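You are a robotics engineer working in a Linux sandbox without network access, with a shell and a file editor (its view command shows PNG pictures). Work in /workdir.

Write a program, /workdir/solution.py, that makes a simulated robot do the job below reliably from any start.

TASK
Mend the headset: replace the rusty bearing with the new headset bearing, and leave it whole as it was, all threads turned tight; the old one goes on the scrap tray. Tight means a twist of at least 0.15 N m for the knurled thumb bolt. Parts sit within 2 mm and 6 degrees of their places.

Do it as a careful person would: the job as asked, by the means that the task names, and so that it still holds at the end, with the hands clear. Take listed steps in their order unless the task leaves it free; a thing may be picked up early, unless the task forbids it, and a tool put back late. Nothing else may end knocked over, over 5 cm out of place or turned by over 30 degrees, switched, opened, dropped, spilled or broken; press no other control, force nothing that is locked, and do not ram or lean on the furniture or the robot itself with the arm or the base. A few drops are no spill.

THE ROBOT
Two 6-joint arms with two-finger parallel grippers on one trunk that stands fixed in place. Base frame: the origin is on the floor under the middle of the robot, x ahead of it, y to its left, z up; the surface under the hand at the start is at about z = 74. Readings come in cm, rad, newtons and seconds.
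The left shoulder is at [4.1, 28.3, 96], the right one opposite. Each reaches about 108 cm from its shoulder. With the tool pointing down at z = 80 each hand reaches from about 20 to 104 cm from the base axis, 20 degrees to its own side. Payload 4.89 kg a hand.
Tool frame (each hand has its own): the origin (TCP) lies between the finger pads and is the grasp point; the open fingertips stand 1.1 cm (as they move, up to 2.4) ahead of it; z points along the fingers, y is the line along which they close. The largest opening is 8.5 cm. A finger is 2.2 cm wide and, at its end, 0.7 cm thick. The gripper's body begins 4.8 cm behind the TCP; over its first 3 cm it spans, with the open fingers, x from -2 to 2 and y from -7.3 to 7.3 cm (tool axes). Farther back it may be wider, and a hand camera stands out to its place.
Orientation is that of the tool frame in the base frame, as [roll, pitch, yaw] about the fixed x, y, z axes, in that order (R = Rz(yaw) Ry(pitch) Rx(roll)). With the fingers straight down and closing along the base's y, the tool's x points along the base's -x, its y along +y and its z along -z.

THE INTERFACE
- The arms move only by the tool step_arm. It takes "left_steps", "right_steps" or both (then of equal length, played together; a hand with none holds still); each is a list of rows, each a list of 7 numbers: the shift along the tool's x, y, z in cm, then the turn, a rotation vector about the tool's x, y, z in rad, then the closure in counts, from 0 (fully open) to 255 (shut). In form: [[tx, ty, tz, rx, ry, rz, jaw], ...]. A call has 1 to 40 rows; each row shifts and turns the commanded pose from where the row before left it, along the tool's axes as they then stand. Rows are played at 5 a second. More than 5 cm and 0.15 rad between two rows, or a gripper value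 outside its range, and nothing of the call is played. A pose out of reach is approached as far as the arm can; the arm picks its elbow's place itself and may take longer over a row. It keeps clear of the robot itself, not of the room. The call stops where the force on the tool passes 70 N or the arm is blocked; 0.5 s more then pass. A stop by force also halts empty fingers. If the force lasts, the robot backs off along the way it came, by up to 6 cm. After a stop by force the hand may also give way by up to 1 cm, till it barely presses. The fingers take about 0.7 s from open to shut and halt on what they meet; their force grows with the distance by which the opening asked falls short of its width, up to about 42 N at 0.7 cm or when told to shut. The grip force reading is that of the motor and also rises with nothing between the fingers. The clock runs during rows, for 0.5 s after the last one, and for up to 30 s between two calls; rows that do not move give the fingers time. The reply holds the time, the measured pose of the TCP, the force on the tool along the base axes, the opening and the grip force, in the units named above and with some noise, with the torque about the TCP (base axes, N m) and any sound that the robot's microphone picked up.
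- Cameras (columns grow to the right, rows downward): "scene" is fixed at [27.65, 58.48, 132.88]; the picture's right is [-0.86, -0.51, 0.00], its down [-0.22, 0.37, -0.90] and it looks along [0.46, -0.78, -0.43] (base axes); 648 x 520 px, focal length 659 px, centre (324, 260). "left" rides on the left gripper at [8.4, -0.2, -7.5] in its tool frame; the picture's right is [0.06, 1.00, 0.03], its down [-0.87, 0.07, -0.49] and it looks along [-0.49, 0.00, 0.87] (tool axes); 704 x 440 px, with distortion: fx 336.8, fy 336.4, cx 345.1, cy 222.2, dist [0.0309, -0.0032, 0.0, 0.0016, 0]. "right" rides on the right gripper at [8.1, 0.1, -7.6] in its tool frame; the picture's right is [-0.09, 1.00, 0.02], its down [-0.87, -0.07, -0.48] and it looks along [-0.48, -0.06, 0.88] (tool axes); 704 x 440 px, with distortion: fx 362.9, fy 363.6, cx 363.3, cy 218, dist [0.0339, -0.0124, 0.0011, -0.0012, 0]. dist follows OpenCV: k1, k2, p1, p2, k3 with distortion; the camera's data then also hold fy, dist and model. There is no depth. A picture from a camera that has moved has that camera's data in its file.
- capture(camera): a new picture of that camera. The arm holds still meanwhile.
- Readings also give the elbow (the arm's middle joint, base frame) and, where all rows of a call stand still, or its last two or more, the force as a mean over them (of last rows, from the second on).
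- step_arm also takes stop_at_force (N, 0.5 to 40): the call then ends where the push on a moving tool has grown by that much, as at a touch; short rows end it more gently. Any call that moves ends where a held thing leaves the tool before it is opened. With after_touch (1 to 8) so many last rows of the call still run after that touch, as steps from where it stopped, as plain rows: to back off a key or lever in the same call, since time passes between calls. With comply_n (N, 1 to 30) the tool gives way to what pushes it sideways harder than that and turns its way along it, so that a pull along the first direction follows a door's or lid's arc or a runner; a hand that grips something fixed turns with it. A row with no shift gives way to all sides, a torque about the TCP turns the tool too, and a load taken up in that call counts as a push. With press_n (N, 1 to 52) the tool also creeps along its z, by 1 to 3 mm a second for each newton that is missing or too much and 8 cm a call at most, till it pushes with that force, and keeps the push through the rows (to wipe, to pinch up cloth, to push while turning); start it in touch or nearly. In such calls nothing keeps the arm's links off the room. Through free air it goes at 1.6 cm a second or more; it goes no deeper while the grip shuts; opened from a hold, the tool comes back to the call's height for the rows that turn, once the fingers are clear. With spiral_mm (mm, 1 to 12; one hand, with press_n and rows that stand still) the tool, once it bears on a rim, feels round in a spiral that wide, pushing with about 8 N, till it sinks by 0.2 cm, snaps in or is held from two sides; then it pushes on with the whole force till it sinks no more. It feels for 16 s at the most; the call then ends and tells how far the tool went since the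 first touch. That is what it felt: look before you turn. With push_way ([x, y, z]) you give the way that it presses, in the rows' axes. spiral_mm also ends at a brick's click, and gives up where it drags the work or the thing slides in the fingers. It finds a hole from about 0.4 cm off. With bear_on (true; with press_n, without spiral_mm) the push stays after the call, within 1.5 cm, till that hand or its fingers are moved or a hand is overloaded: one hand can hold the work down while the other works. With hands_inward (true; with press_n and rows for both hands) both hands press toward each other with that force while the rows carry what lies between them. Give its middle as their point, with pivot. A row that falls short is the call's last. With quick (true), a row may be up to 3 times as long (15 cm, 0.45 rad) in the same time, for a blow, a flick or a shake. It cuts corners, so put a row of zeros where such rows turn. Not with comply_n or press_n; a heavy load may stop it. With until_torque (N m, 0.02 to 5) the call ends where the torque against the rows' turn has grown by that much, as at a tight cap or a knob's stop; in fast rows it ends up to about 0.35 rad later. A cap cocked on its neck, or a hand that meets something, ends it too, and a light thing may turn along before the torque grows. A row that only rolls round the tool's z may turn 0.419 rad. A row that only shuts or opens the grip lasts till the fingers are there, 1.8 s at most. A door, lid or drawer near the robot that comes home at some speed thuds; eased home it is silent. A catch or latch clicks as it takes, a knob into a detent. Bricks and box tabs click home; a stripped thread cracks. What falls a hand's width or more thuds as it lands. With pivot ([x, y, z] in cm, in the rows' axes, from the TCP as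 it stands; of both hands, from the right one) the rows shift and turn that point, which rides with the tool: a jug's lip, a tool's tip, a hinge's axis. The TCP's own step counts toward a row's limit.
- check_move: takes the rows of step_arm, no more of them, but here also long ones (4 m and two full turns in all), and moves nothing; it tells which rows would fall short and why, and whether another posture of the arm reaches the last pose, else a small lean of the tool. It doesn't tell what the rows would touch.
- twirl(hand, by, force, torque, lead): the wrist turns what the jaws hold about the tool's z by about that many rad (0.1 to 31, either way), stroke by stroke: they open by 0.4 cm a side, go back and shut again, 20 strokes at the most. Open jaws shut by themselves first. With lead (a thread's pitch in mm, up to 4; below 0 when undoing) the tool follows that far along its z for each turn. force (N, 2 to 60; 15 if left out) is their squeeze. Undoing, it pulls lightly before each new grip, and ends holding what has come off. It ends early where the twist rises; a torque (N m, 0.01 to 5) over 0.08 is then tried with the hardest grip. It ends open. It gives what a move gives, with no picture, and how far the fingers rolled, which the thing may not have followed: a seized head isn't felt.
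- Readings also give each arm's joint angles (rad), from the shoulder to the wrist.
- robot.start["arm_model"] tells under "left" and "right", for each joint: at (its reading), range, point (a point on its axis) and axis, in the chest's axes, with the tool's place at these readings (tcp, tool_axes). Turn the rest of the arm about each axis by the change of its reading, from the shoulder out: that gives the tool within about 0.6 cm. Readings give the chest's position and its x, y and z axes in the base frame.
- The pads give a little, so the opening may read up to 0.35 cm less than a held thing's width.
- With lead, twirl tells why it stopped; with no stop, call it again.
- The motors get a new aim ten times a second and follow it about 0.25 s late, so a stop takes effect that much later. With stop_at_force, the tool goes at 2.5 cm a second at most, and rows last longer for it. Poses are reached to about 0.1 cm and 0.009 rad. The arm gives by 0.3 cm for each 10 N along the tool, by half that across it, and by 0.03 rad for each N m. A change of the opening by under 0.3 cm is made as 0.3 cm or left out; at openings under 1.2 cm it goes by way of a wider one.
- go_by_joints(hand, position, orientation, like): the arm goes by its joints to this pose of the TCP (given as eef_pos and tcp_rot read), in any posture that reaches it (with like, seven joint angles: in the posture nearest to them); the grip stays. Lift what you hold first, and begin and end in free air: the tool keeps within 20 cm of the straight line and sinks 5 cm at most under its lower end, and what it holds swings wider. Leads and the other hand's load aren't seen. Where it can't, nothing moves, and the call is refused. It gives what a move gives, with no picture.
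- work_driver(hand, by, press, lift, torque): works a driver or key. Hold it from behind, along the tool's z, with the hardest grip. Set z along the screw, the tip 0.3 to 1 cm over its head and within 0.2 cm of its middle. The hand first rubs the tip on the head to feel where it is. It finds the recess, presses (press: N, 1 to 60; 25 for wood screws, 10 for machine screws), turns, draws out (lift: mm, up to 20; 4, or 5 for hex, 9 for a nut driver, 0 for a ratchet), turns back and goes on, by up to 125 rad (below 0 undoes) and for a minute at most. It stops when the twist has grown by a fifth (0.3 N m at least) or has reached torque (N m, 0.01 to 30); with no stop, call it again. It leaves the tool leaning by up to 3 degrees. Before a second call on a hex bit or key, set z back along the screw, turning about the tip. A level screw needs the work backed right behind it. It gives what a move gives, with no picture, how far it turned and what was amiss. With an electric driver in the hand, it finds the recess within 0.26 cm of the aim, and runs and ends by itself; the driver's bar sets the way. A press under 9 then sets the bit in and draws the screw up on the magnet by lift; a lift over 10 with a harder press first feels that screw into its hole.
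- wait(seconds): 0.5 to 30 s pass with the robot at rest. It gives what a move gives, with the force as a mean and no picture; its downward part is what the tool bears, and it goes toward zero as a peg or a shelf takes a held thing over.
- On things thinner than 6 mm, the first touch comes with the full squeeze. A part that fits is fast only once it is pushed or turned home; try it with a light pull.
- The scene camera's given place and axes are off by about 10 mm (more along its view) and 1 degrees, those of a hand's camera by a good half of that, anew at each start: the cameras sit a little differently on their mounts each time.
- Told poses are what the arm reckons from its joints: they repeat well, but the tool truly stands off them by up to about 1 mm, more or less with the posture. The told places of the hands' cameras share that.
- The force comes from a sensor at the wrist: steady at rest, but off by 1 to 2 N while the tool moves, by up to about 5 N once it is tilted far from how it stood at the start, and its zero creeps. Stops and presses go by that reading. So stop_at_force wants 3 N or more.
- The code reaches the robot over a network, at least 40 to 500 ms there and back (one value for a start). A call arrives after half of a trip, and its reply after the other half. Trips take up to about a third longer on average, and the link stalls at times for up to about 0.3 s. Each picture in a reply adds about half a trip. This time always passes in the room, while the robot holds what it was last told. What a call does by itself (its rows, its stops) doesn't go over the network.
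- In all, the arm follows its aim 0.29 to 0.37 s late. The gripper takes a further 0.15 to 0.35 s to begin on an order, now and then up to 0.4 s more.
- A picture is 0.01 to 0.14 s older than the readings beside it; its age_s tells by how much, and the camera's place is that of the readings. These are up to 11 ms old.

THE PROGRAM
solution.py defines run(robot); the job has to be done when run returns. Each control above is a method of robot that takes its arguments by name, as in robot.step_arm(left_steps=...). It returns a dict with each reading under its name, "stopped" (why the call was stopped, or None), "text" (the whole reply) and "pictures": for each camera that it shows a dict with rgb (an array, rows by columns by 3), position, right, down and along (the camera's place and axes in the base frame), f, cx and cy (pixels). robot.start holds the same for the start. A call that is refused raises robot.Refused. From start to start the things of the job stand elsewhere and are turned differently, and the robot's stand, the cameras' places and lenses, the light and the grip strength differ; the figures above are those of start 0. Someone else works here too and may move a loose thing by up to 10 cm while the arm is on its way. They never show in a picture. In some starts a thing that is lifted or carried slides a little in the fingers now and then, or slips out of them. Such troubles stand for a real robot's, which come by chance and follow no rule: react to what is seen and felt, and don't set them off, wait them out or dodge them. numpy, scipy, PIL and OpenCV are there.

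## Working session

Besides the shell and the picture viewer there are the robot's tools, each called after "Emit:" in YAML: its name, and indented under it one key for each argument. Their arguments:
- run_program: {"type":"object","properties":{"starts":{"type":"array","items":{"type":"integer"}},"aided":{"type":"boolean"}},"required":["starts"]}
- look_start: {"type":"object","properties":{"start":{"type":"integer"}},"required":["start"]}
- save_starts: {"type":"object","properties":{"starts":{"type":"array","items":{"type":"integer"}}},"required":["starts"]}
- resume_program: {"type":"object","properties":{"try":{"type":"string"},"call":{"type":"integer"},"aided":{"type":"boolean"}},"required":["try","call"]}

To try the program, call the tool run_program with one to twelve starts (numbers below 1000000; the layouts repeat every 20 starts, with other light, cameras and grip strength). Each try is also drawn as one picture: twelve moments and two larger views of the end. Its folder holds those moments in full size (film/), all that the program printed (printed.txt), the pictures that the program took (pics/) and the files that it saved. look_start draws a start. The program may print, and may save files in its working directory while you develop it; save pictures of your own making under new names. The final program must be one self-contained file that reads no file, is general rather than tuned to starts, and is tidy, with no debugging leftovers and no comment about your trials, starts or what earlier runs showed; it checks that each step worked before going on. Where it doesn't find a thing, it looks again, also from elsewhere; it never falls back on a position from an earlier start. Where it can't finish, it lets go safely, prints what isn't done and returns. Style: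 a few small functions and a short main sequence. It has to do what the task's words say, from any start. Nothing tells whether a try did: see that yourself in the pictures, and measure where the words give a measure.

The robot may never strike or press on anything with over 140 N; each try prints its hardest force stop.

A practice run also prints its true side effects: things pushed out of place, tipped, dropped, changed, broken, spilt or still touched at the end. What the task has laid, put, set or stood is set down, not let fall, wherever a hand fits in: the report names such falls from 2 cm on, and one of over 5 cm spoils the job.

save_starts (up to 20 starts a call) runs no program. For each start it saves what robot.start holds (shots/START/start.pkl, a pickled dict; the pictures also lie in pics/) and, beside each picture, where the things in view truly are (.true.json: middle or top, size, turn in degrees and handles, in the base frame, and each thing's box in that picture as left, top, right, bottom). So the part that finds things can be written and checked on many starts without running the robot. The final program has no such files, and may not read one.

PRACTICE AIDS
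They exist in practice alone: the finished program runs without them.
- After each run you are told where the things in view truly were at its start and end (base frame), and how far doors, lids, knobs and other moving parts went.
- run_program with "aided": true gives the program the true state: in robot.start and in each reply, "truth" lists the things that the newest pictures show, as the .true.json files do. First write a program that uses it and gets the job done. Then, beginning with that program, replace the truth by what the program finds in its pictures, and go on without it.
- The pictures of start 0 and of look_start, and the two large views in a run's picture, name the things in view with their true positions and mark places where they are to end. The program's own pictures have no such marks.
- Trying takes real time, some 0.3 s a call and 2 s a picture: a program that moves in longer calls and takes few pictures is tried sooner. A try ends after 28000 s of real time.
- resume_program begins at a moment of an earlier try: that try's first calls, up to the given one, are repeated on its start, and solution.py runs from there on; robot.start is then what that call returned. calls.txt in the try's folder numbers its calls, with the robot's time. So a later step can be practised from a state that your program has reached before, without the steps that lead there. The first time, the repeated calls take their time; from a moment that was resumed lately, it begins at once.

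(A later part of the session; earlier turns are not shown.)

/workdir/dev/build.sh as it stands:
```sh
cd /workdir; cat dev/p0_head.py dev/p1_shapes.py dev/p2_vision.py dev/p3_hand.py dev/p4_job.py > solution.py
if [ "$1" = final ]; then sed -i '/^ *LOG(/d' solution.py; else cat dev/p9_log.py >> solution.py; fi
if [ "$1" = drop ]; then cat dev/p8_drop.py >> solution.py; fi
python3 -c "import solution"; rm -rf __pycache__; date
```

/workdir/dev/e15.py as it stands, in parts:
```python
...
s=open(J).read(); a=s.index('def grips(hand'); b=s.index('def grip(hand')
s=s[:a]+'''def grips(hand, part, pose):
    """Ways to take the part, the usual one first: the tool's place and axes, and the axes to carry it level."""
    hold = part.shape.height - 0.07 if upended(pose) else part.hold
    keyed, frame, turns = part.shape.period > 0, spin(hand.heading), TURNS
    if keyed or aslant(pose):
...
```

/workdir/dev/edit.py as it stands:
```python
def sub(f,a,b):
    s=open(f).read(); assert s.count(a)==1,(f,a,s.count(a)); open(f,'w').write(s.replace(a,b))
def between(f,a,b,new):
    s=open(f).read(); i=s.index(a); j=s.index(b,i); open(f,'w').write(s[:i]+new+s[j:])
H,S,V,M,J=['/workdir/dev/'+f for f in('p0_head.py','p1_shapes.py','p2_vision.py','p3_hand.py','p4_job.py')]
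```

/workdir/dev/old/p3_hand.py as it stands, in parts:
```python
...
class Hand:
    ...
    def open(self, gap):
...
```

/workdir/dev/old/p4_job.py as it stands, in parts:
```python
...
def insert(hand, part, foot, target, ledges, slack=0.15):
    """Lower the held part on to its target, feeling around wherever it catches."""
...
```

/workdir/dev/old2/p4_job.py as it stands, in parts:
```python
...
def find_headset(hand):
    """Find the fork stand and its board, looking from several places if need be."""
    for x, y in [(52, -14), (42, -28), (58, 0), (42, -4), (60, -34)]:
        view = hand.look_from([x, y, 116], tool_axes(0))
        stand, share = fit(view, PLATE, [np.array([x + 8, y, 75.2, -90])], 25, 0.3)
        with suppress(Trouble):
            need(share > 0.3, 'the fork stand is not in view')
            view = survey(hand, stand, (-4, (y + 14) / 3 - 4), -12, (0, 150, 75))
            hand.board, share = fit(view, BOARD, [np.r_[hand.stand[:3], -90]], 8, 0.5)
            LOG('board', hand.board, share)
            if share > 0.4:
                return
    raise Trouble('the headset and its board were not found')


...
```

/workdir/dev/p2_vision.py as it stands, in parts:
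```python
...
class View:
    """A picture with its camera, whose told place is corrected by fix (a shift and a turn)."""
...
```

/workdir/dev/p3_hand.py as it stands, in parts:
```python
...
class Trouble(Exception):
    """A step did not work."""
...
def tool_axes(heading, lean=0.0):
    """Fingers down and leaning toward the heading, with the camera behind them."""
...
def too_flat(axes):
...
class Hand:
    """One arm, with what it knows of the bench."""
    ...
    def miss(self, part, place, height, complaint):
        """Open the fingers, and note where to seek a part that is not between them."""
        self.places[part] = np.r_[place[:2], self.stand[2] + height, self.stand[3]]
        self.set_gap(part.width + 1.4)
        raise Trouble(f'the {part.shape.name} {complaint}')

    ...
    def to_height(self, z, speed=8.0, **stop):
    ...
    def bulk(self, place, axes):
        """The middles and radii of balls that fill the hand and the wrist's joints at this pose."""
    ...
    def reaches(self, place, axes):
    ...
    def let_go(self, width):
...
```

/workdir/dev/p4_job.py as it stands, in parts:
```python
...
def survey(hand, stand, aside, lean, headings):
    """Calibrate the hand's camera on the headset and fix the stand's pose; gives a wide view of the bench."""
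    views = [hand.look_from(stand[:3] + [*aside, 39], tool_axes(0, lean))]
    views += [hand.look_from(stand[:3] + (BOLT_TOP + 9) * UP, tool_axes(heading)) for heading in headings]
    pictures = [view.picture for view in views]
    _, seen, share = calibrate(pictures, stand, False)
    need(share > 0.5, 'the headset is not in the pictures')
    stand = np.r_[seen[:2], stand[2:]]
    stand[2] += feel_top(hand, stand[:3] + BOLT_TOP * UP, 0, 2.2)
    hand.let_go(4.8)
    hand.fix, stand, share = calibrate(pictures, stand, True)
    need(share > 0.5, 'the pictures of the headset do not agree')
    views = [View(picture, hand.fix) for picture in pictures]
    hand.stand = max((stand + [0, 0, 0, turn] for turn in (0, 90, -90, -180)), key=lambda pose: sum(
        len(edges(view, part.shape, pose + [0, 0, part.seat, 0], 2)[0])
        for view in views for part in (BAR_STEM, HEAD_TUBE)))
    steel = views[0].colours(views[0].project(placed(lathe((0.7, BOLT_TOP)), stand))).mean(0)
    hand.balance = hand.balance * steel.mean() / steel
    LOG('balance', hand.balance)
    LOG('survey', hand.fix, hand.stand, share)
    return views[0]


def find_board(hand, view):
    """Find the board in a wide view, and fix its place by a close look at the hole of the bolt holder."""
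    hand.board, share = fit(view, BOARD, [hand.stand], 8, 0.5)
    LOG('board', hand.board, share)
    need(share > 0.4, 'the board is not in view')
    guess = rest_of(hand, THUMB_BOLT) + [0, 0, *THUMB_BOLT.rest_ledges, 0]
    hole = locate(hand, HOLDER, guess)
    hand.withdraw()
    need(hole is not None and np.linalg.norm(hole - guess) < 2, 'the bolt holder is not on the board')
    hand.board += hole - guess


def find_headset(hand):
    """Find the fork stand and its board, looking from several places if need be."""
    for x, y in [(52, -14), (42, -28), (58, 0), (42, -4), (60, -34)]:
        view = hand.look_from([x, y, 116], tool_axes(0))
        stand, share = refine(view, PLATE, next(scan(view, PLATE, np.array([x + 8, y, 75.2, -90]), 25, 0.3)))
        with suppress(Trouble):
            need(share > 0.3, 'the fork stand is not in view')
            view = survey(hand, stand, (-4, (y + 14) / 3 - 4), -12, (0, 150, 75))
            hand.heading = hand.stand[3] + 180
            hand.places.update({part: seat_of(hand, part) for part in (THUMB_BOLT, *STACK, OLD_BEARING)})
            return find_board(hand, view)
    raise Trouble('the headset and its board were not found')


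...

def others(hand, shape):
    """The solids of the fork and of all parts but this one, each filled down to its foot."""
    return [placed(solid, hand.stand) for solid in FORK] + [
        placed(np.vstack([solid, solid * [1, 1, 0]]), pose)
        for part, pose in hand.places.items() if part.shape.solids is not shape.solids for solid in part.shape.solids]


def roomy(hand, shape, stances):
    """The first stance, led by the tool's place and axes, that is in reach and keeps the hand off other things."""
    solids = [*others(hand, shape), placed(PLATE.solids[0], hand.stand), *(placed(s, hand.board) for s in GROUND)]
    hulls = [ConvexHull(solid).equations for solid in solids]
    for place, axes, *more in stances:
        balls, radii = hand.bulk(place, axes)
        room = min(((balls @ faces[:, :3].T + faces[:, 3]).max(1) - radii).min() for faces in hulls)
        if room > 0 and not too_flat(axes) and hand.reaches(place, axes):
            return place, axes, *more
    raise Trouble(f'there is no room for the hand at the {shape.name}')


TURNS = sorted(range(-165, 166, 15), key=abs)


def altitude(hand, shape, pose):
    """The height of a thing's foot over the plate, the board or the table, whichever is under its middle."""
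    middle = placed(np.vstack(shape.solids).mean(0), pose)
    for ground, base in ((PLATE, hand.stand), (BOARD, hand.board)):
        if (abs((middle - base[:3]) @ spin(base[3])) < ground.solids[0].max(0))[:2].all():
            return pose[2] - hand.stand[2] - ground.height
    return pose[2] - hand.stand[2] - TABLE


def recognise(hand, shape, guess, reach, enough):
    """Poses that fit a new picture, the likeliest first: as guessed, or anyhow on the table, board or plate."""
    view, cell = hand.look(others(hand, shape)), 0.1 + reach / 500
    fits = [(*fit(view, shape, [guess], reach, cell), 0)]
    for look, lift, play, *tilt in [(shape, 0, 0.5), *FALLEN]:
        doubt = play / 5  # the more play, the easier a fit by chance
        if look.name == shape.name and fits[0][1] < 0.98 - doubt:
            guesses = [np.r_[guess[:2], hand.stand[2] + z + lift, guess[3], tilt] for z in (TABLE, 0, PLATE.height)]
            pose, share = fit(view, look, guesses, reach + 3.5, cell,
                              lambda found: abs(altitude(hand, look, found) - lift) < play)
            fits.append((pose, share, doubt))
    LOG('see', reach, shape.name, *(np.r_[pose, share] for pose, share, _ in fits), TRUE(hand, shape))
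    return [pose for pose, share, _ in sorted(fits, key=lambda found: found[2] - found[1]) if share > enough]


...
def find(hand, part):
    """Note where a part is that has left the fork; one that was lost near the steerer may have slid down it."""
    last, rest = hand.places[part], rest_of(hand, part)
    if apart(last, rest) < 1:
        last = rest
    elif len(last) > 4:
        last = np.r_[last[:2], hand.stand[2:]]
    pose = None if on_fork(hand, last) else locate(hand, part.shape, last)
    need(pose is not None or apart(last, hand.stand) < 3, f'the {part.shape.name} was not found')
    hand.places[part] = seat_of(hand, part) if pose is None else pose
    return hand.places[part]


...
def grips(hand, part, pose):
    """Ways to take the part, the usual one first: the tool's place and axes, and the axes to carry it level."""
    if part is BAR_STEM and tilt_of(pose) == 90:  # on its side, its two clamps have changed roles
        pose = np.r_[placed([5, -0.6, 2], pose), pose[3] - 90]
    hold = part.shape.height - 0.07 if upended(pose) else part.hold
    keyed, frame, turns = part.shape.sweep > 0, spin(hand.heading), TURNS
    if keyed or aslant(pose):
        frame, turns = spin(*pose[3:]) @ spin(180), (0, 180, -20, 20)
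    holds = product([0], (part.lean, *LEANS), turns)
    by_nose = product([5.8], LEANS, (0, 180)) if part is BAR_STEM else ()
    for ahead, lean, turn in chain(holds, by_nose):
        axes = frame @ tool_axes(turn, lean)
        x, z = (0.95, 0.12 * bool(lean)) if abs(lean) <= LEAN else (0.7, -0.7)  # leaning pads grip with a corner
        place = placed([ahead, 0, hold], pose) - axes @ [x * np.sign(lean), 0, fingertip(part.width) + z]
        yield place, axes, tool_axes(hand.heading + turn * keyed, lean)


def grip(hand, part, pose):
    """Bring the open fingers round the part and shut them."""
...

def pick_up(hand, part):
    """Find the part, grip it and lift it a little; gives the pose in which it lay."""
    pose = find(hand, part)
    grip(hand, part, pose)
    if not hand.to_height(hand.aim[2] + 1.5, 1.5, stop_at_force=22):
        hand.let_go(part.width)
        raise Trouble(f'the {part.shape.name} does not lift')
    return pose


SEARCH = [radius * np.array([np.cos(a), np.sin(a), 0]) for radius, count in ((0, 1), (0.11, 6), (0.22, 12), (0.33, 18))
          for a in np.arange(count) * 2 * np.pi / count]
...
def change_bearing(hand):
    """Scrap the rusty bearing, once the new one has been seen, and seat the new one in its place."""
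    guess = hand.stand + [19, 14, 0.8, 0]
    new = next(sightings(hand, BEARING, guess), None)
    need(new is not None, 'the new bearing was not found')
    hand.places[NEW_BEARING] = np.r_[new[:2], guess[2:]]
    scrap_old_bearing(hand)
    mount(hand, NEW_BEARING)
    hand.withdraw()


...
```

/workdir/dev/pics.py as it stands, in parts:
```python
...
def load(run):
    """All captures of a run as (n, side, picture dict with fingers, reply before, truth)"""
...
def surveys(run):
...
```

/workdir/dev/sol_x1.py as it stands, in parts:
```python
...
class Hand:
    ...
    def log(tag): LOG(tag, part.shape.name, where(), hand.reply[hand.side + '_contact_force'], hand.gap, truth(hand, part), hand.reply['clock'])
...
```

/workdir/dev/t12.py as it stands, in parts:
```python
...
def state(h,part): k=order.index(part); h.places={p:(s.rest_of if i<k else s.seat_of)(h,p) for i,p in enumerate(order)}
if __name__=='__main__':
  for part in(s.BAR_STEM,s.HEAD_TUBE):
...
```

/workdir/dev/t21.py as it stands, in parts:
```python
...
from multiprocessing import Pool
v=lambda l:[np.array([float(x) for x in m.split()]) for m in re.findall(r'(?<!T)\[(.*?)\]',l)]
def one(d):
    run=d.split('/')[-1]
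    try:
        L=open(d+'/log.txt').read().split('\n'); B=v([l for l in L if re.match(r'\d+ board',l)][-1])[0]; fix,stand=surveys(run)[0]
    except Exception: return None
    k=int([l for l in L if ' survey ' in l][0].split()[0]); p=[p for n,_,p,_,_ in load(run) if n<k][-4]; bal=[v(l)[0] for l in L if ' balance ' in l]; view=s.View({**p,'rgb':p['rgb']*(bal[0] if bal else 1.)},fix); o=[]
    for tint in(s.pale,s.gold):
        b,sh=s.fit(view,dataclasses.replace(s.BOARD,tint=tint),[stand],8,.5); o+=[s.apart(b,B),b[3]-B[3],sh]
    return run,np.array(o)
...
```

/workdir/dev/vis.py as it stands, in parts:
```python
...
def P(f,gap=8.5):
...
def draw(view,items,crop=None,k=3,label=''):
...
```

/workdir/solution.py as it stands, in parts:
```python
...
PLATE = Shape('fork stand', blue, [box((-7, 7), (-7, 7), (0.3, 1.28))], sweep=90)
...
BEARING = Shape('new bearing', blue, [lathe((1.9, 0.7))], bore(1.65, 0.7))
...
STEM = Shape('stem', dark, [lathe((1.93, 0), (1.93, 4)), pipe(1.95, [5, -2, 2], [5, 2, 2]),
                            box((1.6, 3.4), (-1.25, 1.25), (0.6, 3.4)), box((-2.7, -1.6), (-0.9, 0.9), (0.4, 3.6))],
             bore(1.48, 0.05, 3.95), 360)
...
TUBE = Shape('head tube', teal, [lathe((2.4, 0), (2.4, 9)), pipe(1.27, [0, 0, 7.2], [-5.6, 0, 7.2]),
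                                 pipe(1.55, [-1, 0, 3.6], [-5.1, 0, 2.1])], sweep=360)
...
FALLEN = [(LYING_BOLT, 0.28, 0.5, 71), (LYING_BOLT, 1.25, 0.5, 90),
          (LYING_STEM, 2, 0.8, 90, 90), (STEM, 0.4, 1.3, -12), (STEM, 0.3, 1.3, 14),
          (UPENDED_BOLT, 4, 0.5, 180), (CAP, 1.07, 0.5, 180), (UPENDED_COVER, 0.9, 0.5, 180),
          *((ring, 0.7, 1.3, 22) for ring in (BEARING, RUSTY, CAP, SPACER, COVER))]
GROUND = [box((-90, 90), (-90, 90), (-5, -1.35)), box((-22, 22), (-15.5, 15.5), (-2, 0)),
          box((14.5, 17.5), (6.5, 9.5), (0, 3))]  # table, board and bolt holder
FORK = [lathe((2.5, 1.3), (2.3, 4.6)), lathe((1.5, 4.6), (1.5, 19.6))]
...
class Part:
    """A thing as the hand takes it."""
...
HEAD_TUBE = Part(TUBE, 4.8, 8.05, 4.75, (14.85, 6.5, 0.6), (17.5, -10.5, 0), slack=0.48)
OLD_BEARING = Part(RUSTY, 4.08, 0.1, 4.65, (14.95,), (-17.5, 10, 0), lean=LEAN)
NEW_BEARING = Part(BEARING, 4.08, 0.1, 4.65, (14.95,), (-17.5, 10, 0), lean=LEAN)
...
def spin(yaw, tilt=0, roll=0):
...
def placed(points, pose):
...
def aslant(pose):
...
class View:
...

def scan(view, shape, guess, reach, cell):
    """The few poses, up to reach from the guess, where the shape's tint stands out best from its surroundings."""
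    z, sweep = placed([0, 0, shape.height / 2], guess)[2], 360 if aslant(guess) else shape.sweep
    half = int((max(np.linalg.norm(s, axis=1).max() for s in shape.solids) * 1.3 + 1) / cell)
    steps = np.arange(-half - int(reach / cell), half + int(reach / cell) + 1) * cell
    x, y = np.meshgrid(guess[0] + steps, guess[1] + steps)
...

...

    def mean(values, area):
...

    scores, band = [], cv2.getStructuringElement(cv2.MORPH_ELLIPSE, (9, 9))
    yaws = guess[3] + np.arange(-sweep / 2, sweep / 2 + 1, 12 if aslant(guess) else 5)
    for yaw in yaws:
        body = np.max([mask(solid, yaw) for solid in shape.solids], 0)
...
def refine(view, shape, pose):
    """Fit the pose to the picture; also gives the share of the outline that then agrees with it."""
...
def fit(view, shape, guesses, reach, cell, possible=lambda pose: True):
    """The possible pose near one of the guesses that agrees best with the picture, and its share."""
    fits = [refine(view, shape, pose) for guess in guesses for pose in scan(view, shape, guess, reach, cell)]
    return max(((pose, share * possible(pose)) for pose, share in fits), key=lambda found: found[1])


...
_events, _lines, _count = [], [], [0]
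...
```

View /workdir/runs/030_start225/film.png

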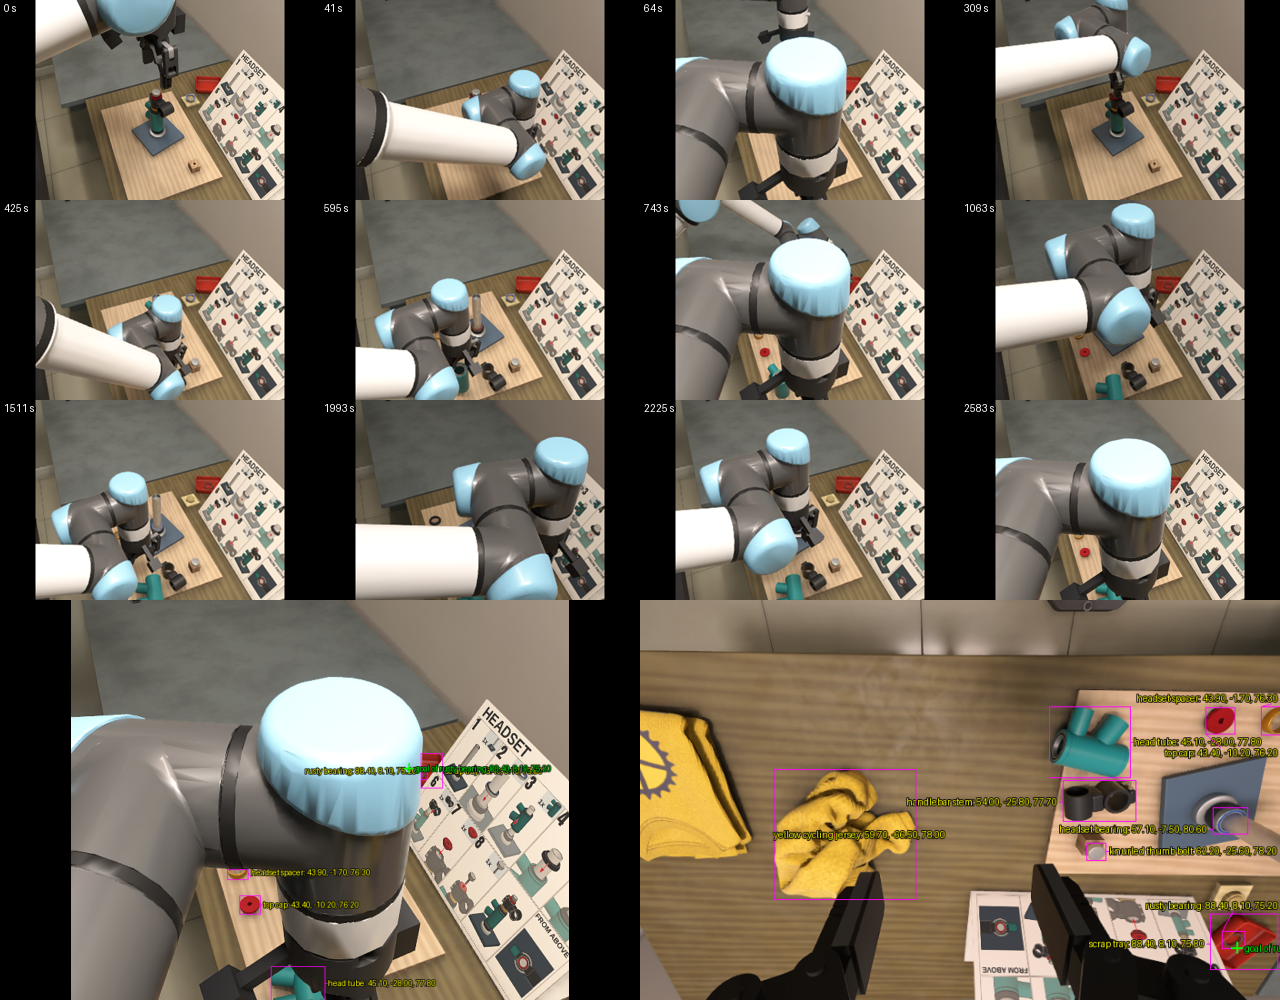

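```bash
cd /workdir && awk '$1>=335 && $1<=362' runs/030_start221/log.txt | cut -c1-200; echo ...; awk '$1>=528 && $1<=575' runs/030_start221/log.txt | cut -c1-200; echo == 224; awk '$1>=296 && $1<=330' runs/030_start224/log.txt | cut -c1-240; echo == 231;  awk '$1>=356 && $1<=412' runs/030_start231/log.txt | cut -c1-260; python3 dev/ev.py 030_start225 281 286 | cut -c1-260
```

```text
339 see 2.50 head tube [ 39.25 -42.11  74.23 -77.21   0.77] [ 39.25 -42.11  74.23 -77.21   0.77] 
344 grip head tube [ 0. -0.] [0.03 0.04 0.02]
345 hold head tube [ 0.01 -0.03 10.2 ] 0.00
346 TROUBLE the head tube was not gripped 
349 follow [-0.   -0.04  0.   -0.08] 0.91
353 see 2.50 head tube [ 37.39 -45.54  74.23 -27.34   0.08] [  41.13  -36.77   74.23 -113.87    0.58] 
356 see 24 head tube [ 44.81 -30.7   74.23   7.61   0.26] [ 44.81 -30.7   74.23   7.61   0.26] 
358 see 24 head tube [  52.77  -20.38   74.23 -166.33    0.48] [  52.75  -20.92   75.51 -166.62    0.5 ] 
360 see 24 head tube [ 40.71 -34.99  74.23 -77.12   0.86] [ 40.71 -34.99  74.23 -77.12   0.86] 
...
532 see 2.50 head tube [  40.76  -35.24   74.23 -258.69    0.28] [  40.76  -35.24   74.23 -258.69    0.28] 
532 NEED the head tube was not found
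532 TROUBLE the head tube was not found 
535 follow [ 0.01 -0.04  0.   -0.1 ] 0.91
539 see 2.50 head tube [ 37.26 -44.48  74.23 -14.36   0.04] [  41.06  -36.87   74.23 -101.      0.64] 
547 grip head tube [-24.  -0.] [-0.07  0.03 -0.04]
548 hold head tube [ 0.01 -0.05 10.23] 4.79
551 TROUBLE the head tube slipped out of the hand 
554 follow [ 0.02 -0.03  0.   -0.06] 0.91
558 see 2.50 head tube [ 41.01 -39.18  74.23 -74.68   0.89] 
563 grip head tube [ 3. -0.] [-0.07  0.03  0.02]
564 hold head tube [ 0.06 -0.05 10.24] 4.79
572 ledge head tube [-0.01  0.03 -1.  ] 
== 224
299 twist head tube [ 0.12 -0.09  0.    0.24  0.7 ] [-0.13 -0.06  0.   -1.75  0.67]
303 see 2.50 stem [  47.06  -23.     75.61 -109.1     0.82] [  47.06  -23.     75.61 -109.1     0.82] 
306 grip stem [-1. -0.] [0.02 0.03 2.01]
306 NEED the fingers do not get round the stem
306 TROUBLE the fingers do not get round the stem 
309 follow [ 0.    0.01  0.   -0.06] 0.90
313 see 2.50 stem [ 50.79 -25.56  75.61  -0.17   0.09] [  42.56  -19.87   75.61 -116.      0.86] [ 54.35 -24.83  77.61 -11.1   90.    90.     0.16] [  42.45  -19.81   75.31 -115.44   -1.13    0.89] [  42.53  -19.83   75.49 -115.9    -0.08  
321 grip stem [-7. -0.] [0.04 0.03 0.02]
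322 hold stem [0.05 0.02 3.48] 3.89
330 ledge stem [-0.02 -0.06 -0.98] 
== 231
360 see 2.50 thumb bolt [ 72.15 -21.19  76.68 -66.4    0.85] [ 71.98 -20.88  76.08 -66.4    0.96] [ 70.95 -16.43  76.36 -80.3   71.     0.43] [  73.04  -22.29   77.33 -237.97   90.      0.32] [ 71.58 -19.85  80.08 -66.4  180.     0.42] 
365 grip thumb bolt [ 0. -0.] [-0.    0.01  0.01]
366 hold thumb bolt [0.05 0.06 5.03] 3.63
367 TROUBLE the thumb bolt was not gripped 
370 follow [-0.03  0.05  0.   -0.06] 0.90
374 see 2.50 thumb bolt [ 72.17 -21.2   76.68 -66.4    0.81] [ 71.99 -20.87  76.08 -66.4    0.9 ] [ 70.54 -16.56  76.36 -71.98  71.     0.42] [  73.77  -21.65   77.33 -219.79   90.      0.41] [ 71.62 -19.84  80.08 -66.4  180.     0.38] 
379 grip thumb bolt [ 0. -0.] [ 0.05 -0.   -0.01]
380 hold thumb bolt [-0.03  0.05  5.01] 2.54
389 ledge thumb bolt [-0.09  0.01  0.1 ] 
395 ledge thumb bolt [0.15 0.03 0.09] 
401 ledge thumb bolt [0.03 0.13 0.07] 
407 ledge thumb bolt [-0.08  0.13  0.07] 
281 847.4 step_arm r 1r [-0.01, -0.01, 0.17, -0.0, -0.0, 0.0] j69 {'stop_at_force': 6} [43.65, -26.0, 85.88] [0.1, -0.5, -0.1] [0.08, 0.0, 0.02] 6.23 
282 849.1 step_arm r 3r [0.0, 0.0, 0.0, 0.0, 0.0, 0.0] j255 {} [43.69, -25.96, 85.9] [0.4, -0.4, -0.3] [0.06, 0.02, 0.01] 4.79 
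283 851.0 step_arm r 6r [0.0, -0.0, -1.5, 0.0, 0.0, 0.0] j255 {'stop_at_force': 22} [43.65, -25.97, 87.31] [0.2, -0.5, -2.5] [0.07, 0.03, -0.01] 4.79 
284 853.8 step_arm r 14r [0.01, 0.02, -21.06, 0.0, 0.0, 0.0] j255 {} [43.72, -26.0, 103.17] [0.5, -0.2, -1.0] [0.05, 0.1, -0.02] 1.29 stopped in row 11 (right hand): the held thing left the tool; the commanded pose is now the measured one
285 855.9 step_arm r 3r [0.0, 0.0, 0.0, 0.0, 0.0, 0.0] j69 {} [43.71, -26.0, 103.18] [0.4, -0.6, -0.8] [0.11, 0.08, -0.03] 6.19 
286 858.2 step_arm r 8r [-15.55, -16.65, 0.58, -0.0, 0.0, -0.0] j69 {} [56.98, -7.41, 102.59] [-0.2, -0.9, -0.2] [0.15, -0.05, 0.01] 6.19 
```

```bash
cd /workdir && cat dev/slips.py | head -30; grep -h "TROUBLE" runs/0{16,21,22,23,25,30}_*/log.txt | sed 's/^[0-9]* //; s/ T\[.*//' | sort | uniq -c | sort -rn | head -30
```

```text
import pickle,glob,sys,numpy as np
tot=0
for d in sorted(glob.glob('runs/*')):
    if d[5:8] not in sys.argv[1:]: continue
    try: ev=pickle.load(open(d+'/events.pkl','rb'))
    except Exception: continue
    tot+=1; last={}
    for n,name,kw,r,*_ in ev:
        s='left' if 'left_steps' in kw else 'right'
        if 'left the tool' in str(r.get('stopped')):
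            print(d[5:],n,s,'gap before',last.get(s+'_finger_gap'),'from',last.get(s+'_eef_pos'),'to',r[s+'_eef_pos'],{k:v for k,v in kw.items() if not k.endswith('steps')})
        if s+'_finger_gap' in r: last=r
print(tot)
     10 TROUBLE the head tube was not found 
      8 TROUBLE the head tube slipped out of the hand 
      7 TROUBLE the stem does not go home 
      6 TROUBLE the stem was not found 
      6 TROUBLE the head tube does not go on 
      6 TROUBLE the fingers do not get round the thumb bolt 
      5 TROUBLE the spacer slipped out of the hand 
      4 TROUBLE the stem slipped out of the hand 
      4 TROUBLE the bearing cover slipped out of the hand 
      3 TROUBLE the thumb bolt was not found 
      3 TROUBLE the spacer was not gripped 
      2 TROUBLE the top cap slipped out of the hand 
      2 TROUBLE the thumb bolt slipped out of the hand 
      2 TROUBLE the thumb bolt does not go home 
      2 TROUBLE the head tube was not gripped 
      2 TROUBLE the bearing cover was not gripped 
      2 TROUBLE the bearing cover is not held straight 
      1 TROUBLE the top cap does not go on 
      1 TROUBLE the thumb bolt was not gripped 
      1 TROUBLE the thumb bolt is not held straight 
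      1 TROUBLE the spacer is not held straight 
      1 TROUBLE the spacer is cocked 
      1 TROUBLE the fingers do not get round the stem 
      1 TROUBLE the fingers do not get round the head tube 
      1 TROUBLE the bearing cover is cocked 
```

```bash
cd /workdir && awk '$1>=360 && $1<=395' runs/030_start221/log.txt | cut -c1-200; cat dev/pics.py; cd dev; cat > t24.py <<'E'
from t12 import *
from pics import load,draw
import cv2
run='030_start221'; fix,stand=surveys(run)[0]; P={n:p for n,_,p,_,_ in load(run)}
ims=[]
for n in (353,360,364,369):
    v=s.View(P[n],fix); ims.append(draw(v,[(s.TUBE,np.array([40.71,-34.99,74.23,-77.12]))]))
cv2.imwrite('../tmp/a.png',np.vstack([np.hstack(ims[:2]),np.hstack(ims[2:])]))
E
python3 t24.py
```

```text
360 see 24 head tube [ 40.71 -34.99  74.23 -77.12   0.86] [ 40.71 -34.99  74.23 -77.12   0.86] 
364 see 2.50 head tube [  40.79  -35.23   74.23 -255.5     0.32] [  40.79  -35.23   74.23 -255.5     0.32] 
369 see 2.50 head tube [  40.73  -35.26   74.23 -257.07    0.32] [  40.73  -35.26   74.23 -257.07    0.32] 
372 see 24 head tube [ 41.07 -36.78  74.23 -79.8    0.59] [ 41.07 -36.78  74.23 -79.8    0.59] 
376 see 2.50 head tube [  40.78  -35.26   74.23 -255.47    0.35] [  40.78  -35.26   74.23 -255.47    0.35] 
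381 see 2.50 head tube [  40.77  -35.26   74.23 -261.32    0.35] [  40.77  -35.26   74.23 -261.32    0.35] 
384 see 24 head tube [  29.21  -28.88   74.23 -183.62    0.3 ] [  28.68  -29.09   73.03 -183.9     0.3 ] 
386 see 24 head tube [ 40.93 -36.26  74.23 -52.97   0.69] [ 40.93 -36.26  74.23 -52.97   0.69] 
390 see 2.50 head tube [  40.78  -35.24   74.23 -259.9     0.33] [  40.78  -35.24   74.23 -259.9     0.33] 
395 see 2.50 head tube [  40.77  -35.23   74.23 -259.79    0.38] [  40.77  -35.23   74.23 -259.79    0.38] 
395 NEED the head tube was not found
395 TROUBLE the head tube was not found 
import pickle,glob,json,re
from vis import *
def load(run):
    """All captures of a run as (n, side, picture dict with fingers, reply before, truth)"""
    ev=pickle.load(open(f'/workdir/runs/{run}/events.pkl','rb'))
    files=sorted((f for f in glob.glob(f'/workdir/runs/{run}/pics/*.png') if '/000_' not in f),key=lambda f:int(f.split('/')[-1].split('_')[0]))
    out=[];k=0
    for n,name,kw,r,cams in ev:
        if name!='capture': last=r; continue
        s=kw['camera']; p=dict(cams[s]); p['rgb']=cv2.imread(files[k])[...,::-1].copy(); k+=1
        A=Rotation.from_euler('xyz',last[s+'_tcp_rot']).as_matrix()
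        p['fingers']=p['hidden']=[q@A.T+last[s+'_eef_pos'] for q in finger_solids(last[s+'_finger_gap'])]
        out.append((n,s,p,last,{t['name']:t for t in r.get('truth',[])}))
    return out
def surveys(run):
    o=[]
    for l in open(f'/workdir/runs/{run}/log.txt'):
        if ' survey ' in l: o.append([np.array([float(x) for x in m.split()]) for m in re.findall(r'\[(.*?)\]',l)])
    return o
```

View /workdir/tmp/a.png

```text
read_image /workdir/tmp/a.png failed: ret.returncode=1, ret.stderr=b'convert: the picture is 4224x2640 pixels; each side may be at most 4096\n'
```

```bash
cd /workdir && python3 -c "
import cv2
a=cv2.imread('tmp/a.png'); cv2.imwrite('tmp/a.png',cv2.resize(a,None,fx=1/3,fy=1/3,interpolation=cv2.INTER_AREA))"; grep -n "def draw" -A14 dev/vis.py
```

```text
10:def draw(view,items,crop=None,k=3,label=''):
11-    im=cv2.resize(view.picture['rgb'][...,::-1],None,fx=k,fy=k,interpolation=cv2.INTER_CUBIC)
12-    for s,p in items:
13-        pts,_=outline(view,s,p); uv=view.project(placed(pts,p))
14-        for u in uv: cv2.circle(im,tuple(np.round((u+.5)*k-.5).astype(int)),1,(0,255,0),-1)
15-    if crop:
16-        c=((uv.min(0)+uv.max(0))/2*k) if len(uv) else np.array([350,220])*k; im=cv2.getRectSubPix(im,(int(crop*k),int(crop*k)),tuple(map(float,c)))
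17-    cv2.putText(im,label,(3,14),0,.5,(0,255,255),1)
18-    return im
```

View /workdir/tmp/a.png

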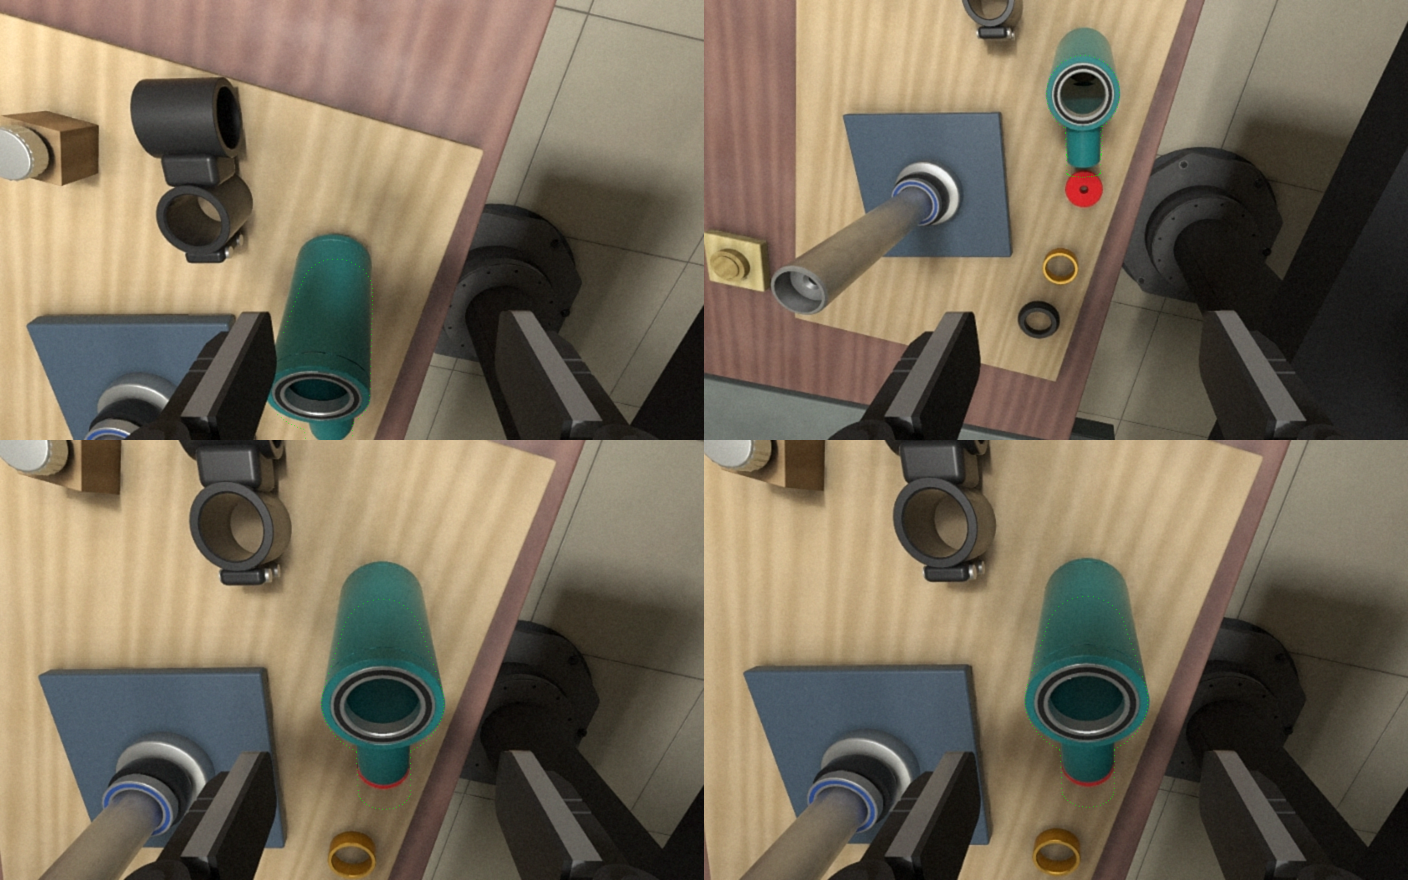

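```bash
cd /workdir/dev && mkdir -p bak30 && cp p*.py bak30/ && bash build.sh final && cp ../solution.py sol_030_final.py && python3 - <<'E'
from edit import *
import re
# 1. scan per sector of turns
sub(V,'''def scan(view, shape, guess, reach, cell):
    """The few poses, up to reach from the guess, where the shape's tint stands out best from its surroundings."""
    z, sweep = placed([0, 0, shape.height / 2], guess)[2], 360 if aslant(guess) else shape.sweep
''','''def scan(view, shape, guess, reach, cell, turns):
    """The few poses, up to reach from the guess, where the shape's tint stands out best from its surroundings."""
    z, yaws = placed([0, 0, shape.height / 2], guess)[2], guess[3] + turns
''')
sub(V,'''    yaws = guess[3] + np.arange(-sweep / 2, sweep / 2 + 1, 12 if aslant(guess) else 5)
''','')
sub(V,'''    fits = [refine(view, shape, pose) for guess in guesses for pose in scan(view, shape, guess, reach, cell)]
''','''    sweep, step = (360, 12) if aslant(guesses[0]) else (shape.sweep, 5)
    sectors = np.array_split(np.arange(-sweep / 2, sweep / 2 + 1, step), 3 if sweep == 360 else 1)
    fits = [refine(view, shape, pose) for guess, turns in product(guesses, sectors)
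            for pose in scan(view, shape, guess, reach, cell, turns)]
''')
sub(J,"refine(view, PLATE, next(scan(view, PLATE, np.array([x + 8, y, 75.2, -90]), 25, 0.3)))","fit(view, PLATE, [np.array([x + 8, y, 75.2, -90])], 25, 0.3)")
# 2. ground
between(J,'def others(hand, shape):','TURNS = sorted','''def others(hand, shape):
    """The solids of the fork and of all parts but this one, each filled down to its foot."""
    return [placed(solid, hand.stand) for solid in FORK] + [
        placed(np.vstack([solid, solid * [1, 1, 0]]), pose)
        for other, pose in hand.places.items() if other.solids is not shape.solids for solid in other.solids]


def ground(hand):
    return [placed(PLATE.solids[0], hand.stand), *(placed(solid, hand.board) for solid in GROUND)]


def distances(points, solid):
    """About how far the points lie outside a convex solid or polygon."""
    faces = ConvexHull(solid).equations
    return (points @ faces[:, :-1].T + faces[:, -1]).max(-1)


def roomy(hand, shape, stances):
    """The first stance, led by the tool's place and axes, that is in reach and keeps the hand off other things."""
    solids = ground(hand) + others(hand, shape)
    for place, axes, *more in stances:
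        balls, radii = hand.bulk(place, axes)
        if all((distances(balls, solid) > radii).all() for solid in solids) and hand.reaches(place, axes):
            return place, axes, *more
    raise Trouble(f'there is no room for the hand at the {shape.name}')


''')
between(J,'def altitude(hand','def recognise','''def altitude(hand, shape, pose):
    """The height of a thing's foot over the ground that is under its middle."""
    middle = placed(np.vstack(shape.solids).mean(0), pose)
    return pose[2] - max(solid[:, 2].max() for solid in ground(hand) if distances(middle[:2], solid[:, :2]) < 0)


''')
# 4. places by shape
s=open(J).read()
s=s.replace('hand.places[part]','hand.places[part.shape]').replace('{part: seat_of','{part.shape: seat_of').replace('hand.places[NEW_BEARING]','hand.places[BEARING]')
open(J,'w').write(s)
sub(M,'self.places[part] =','self.places[part.shape] =')
# 3. fallen tube
sub(S,"(STEM, 0.3, 1.3, 14),\n","(STEM, 0.3, 1.3, 14),\n          (TUBE, 2.4, 0.8, 90, 100), (TUBE, 2.4, 0.8, 90, -100),\n")
sub(S,"OLD_BEARING = Part(","TUBE_STUB = Part(TUBE, 2.54, -0.8, 4.75, (), (-17, -3, 0.5))  # the handle of a head tube that has fallen over\nOLD_BEARING = Part(")
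sub(J,"""        yield place, axes, tool_axes(hand.heading + turn * keyed, lean)
""","""        if not too_flat(axes):
            yield place, axes, tool_axes(hand.heading + turn * keyed, lean)
""")
between(J,'def pick_up(hand','SEARCH = ','''def grip_stub(hand, pose):
    """Take the fallen head tube by its upper stub, to be carried so nearly upright that it lands on its foot."""
    stub = placed([-4.6, 0, 7.4], pose)
    grip(hand, TUBE_STUB, np.r_[stub, pose[3], 15, 90])
    hand.foot += (pose[:3] - stub) @ hand.axes
    hand.load_axes = tool_axes(50, 63) @ spin(-90 * np.sign(hand.foot[1]))


def pick_up(hand, part):
    """Find the part, grip it and lift it a little; gives the pose in which it lay."""
    pose = find(hand, part)
    if part is HEAD_TUBE and aslant(pose):
        grip_stub(hand, pose)
    else:
        grip(hand, part, pose)
    if not hand.to_height(hand.aim[2] + 1.5, 1.5, stop_at_force=22):
        hand.let_go(part.width)
        raise Trouble(f'the {part.shape.name} does not lift')
    return pose


''')
E
grep -n "places" p3_hand.py p4_job.py p7_lay.py; bash build.sh; cat > t24.py <<'E'
import sys,glob,re; sys.path.insert(0,'/workdir'); sys.dont_write_bytecode=True
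import solution as s, numpy as np, time, cv2
from pics import load,surveys,draw
from multiprocessing import Pool
v=lambda l:[np.array([float(x) for x in m.split()]) for m in re.findall(r'(?<!T)\[(.*?)\]',l)]
order=[s.THUMB_BOLT,*s.STACK]
def mk(run,part):
    L=open(f'/workdir/runs/{run}/log.txt').read().split('\n'); fix,stand=surveys(run)[0]
    h=s.Hand.__new__(s.Hand); h.stand,h.board,h.home,h.heading=stand,v([l for l in L if re.match(r'\d+ board',l)][-1])[0],np.array([42,-48,112]),stand[3]+180; h.reaches=lambda *a:True; h.gap=5.3; h.fix=fix
    h.balance=v([l for l in L if ' balance ' in l][0])[0]
    k=order.index(part); h.places={p.shape:(s.rest_of if i<k else s.seat_of)(h,p) for i,p in enumerate(order)}; return h
def one(a):
    run,n,part,guess,reach=a; part=getattr(s,part); h=mk(run,part); s._events.append((0,0,0,{})); p={n:p for n,_,p,_,_ in load(run)}[n]
    h.look=lambda hid: s.View({**p,'rgb':p['rgb']*h.balance,'hidden':p['hidden']+list(hid)},h.fix); t=time.time()
    r=s.recognise(h,part.shape,np.r_[guess,h.stand[len(guess):]],reach,.1); print(run,n,re.sub(' +',' ',s._lines[-1]),round(time.time()-t),flush=True)
    return draw(s.View(p,h.fix),[(part.shape,r[0])],crop=400,k=1)
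def go(jobs):
    ims=Pool(2).map(one,jobs); ims+=[ims[0]*0]*(-len(ims)%4)
    cv2.imwrite('../tmp/a.png',np.vstack([np.hstack(ims[i:i+4]) for i in range(0,len(ims),4)]))
if __name__=='__main__':
    T='HEAD_TUBE'; a,b='030_start221','030_start225'
    go([(a,353,T,(39.25,-42.1),2.5),(a,360,T,(39.25,-42.1),24),(a,364,T,(40.7,-35),2.5),('030_start231',360,'THUMB_BOLT',(72.15,-21.2,76.68),2.5),(b,291,T,(43.7,-26),2.5),(b,294,T,(43.7,-26),24),(b,298,T,(46.8,-29.3),2.5),(b,308,T,(43.7,-26),24)])
E
python3 t24.py
```

```text
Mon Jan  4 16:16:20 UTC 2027
p3_hand.py:39:    def __init__(self, robot, side, home, places):
p3_hand.py:41:        self.places, self.other = places, None  # the pose of each part, and the other hand that shares them
p3_hand.py:64:        self.places[part.shape] = np.r_[place[:2], self.stand[2] + height, self.stand[3]]
p4_job.py:48:    """Find the fork stand and its board, looking from several places if need be."""
p4_job.py:56:            hand.places.update({part.shape: seat_of(hand, part) for part in (THUMB_BOLT, *STACK, OLD_BEARING)})
p4_job.py:77:        for other, pose in hand.places.items() if other.solids is not shape.solids for solid in other.solids]
p4_job.py:147:    last, rest = hand.places[part.shape], rest_of(hand, part)
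p4_job.py:154:    hand.places[part.shape] = seat_of(hand, part) if pose is None else pose
p4_job.py:155:    return hand.places[part.shape]
p4_job.py:280:            hand.places[part.shape] = target
p4_job.py:435:    hand.places[BEARING] = np.r_[new[:2], guess[2:]]
p4_job.py:499:    places = {}
p4_job.py:500:    left, right = Hand(robot, 'left', (42, 44, 112), places), Hand(robot, 'right', (42, -48, 112), places)
p7_lay.py:19:    hand.places[part] = np.r_[placed(spot, hand.board)[:2], hand.stand[2:]]
p7_lay.py:26:    hand.set_gap(8); hand.places[part] = np.r_[hand.place[:2], hand.stand[2:]]
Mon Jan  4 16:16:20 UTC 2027
030_start221 360 0 see 24 head tube [ 40.71 -34.99 74.23 -77.12 0.86] [ 40.71 -34.99 74.23 -77.12 0.86]  23
030_start221 353 0 see 2.50 head tube [ 37.44 -44.57 74.23 -17.25 0.05] [ 41.11 -36.78 74.23 -120.8 0.62] [ 41.59 -38.78 76.63 -258.66 90. 100. 0.4 ] [ 40.79 -38.97 76.63 83.98 90. -100. 0.22]  30
030_start231 360 0 see 2.50 thumb bolt [ 72.14 -21.19 76.68 -66.4 0.85] [ 75.36 -26.32 76.08 -66.4 0.04] [ 70.38 -16.57 76.36 -71.33 71. 0.44] [ 70. -16.7 77.33 -60.41 90. 0.33] [ 73.35 -25.79 80.08 -66.4 180. 0.15]  6
030_start221 364 0 see 2.50 head tube [ 40.78 -35.23 74.23 -77.38 0.37] [ 40.78 -35.23 74.23 -77.38 0.37] [ 42.29 -39.18 76.63 -244.33 90. 100. 0.23] [ 47.24 -30.52 77.91 12.62 90. -100. 0.39]  29
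030_start225 291 0 see 2.50 head tube [ 46.76 -28.76 75.62 34.89 0.26] [ 43.71 -29.58 75.62 -154.63 0.34] [ 47.9 -24.05 78.02 -105.41 90. 100. 0.69] [ 48.04 -24.05 78.02 -106.53 90. -100. 0.27]  29
030_start225 294 0 see 24 head tube [ 46.83 -29.29 75.62 -111.42 0.56] [ 46.83 -29.29 75.62 -111.42 0.56] [ 47.9 -24.18 78.02 -106.9 90. 100. 0.91] [ 45.86 -33.04 78.02 77.61 90. -100. 0.55]  42
030_start225 298 0 see 2.50 head tube [ 44.44 -30.53 75.62 -145.41 0.27] [ 44.33 -30.48 75.62 -148.24 0.21] [ 47.92 -24.18 78.02 -106.4 90. 100. 0.79] [ 45.37 -32.94 78.02 73.75 90. -100. 0.48]  31
030_start225 308 0 see 24 head tube [ 47.78 -26.64 75.62 -19.24 0.5 ] [ 47.78 -26.64 75.62 -19.24 0.5 ] [ 49.31 -5.98 79.3 11.32 90. 100. 0.49] [ 45.18 -23.84 78.02 -93.43 90. -100. 0.51]  41
```

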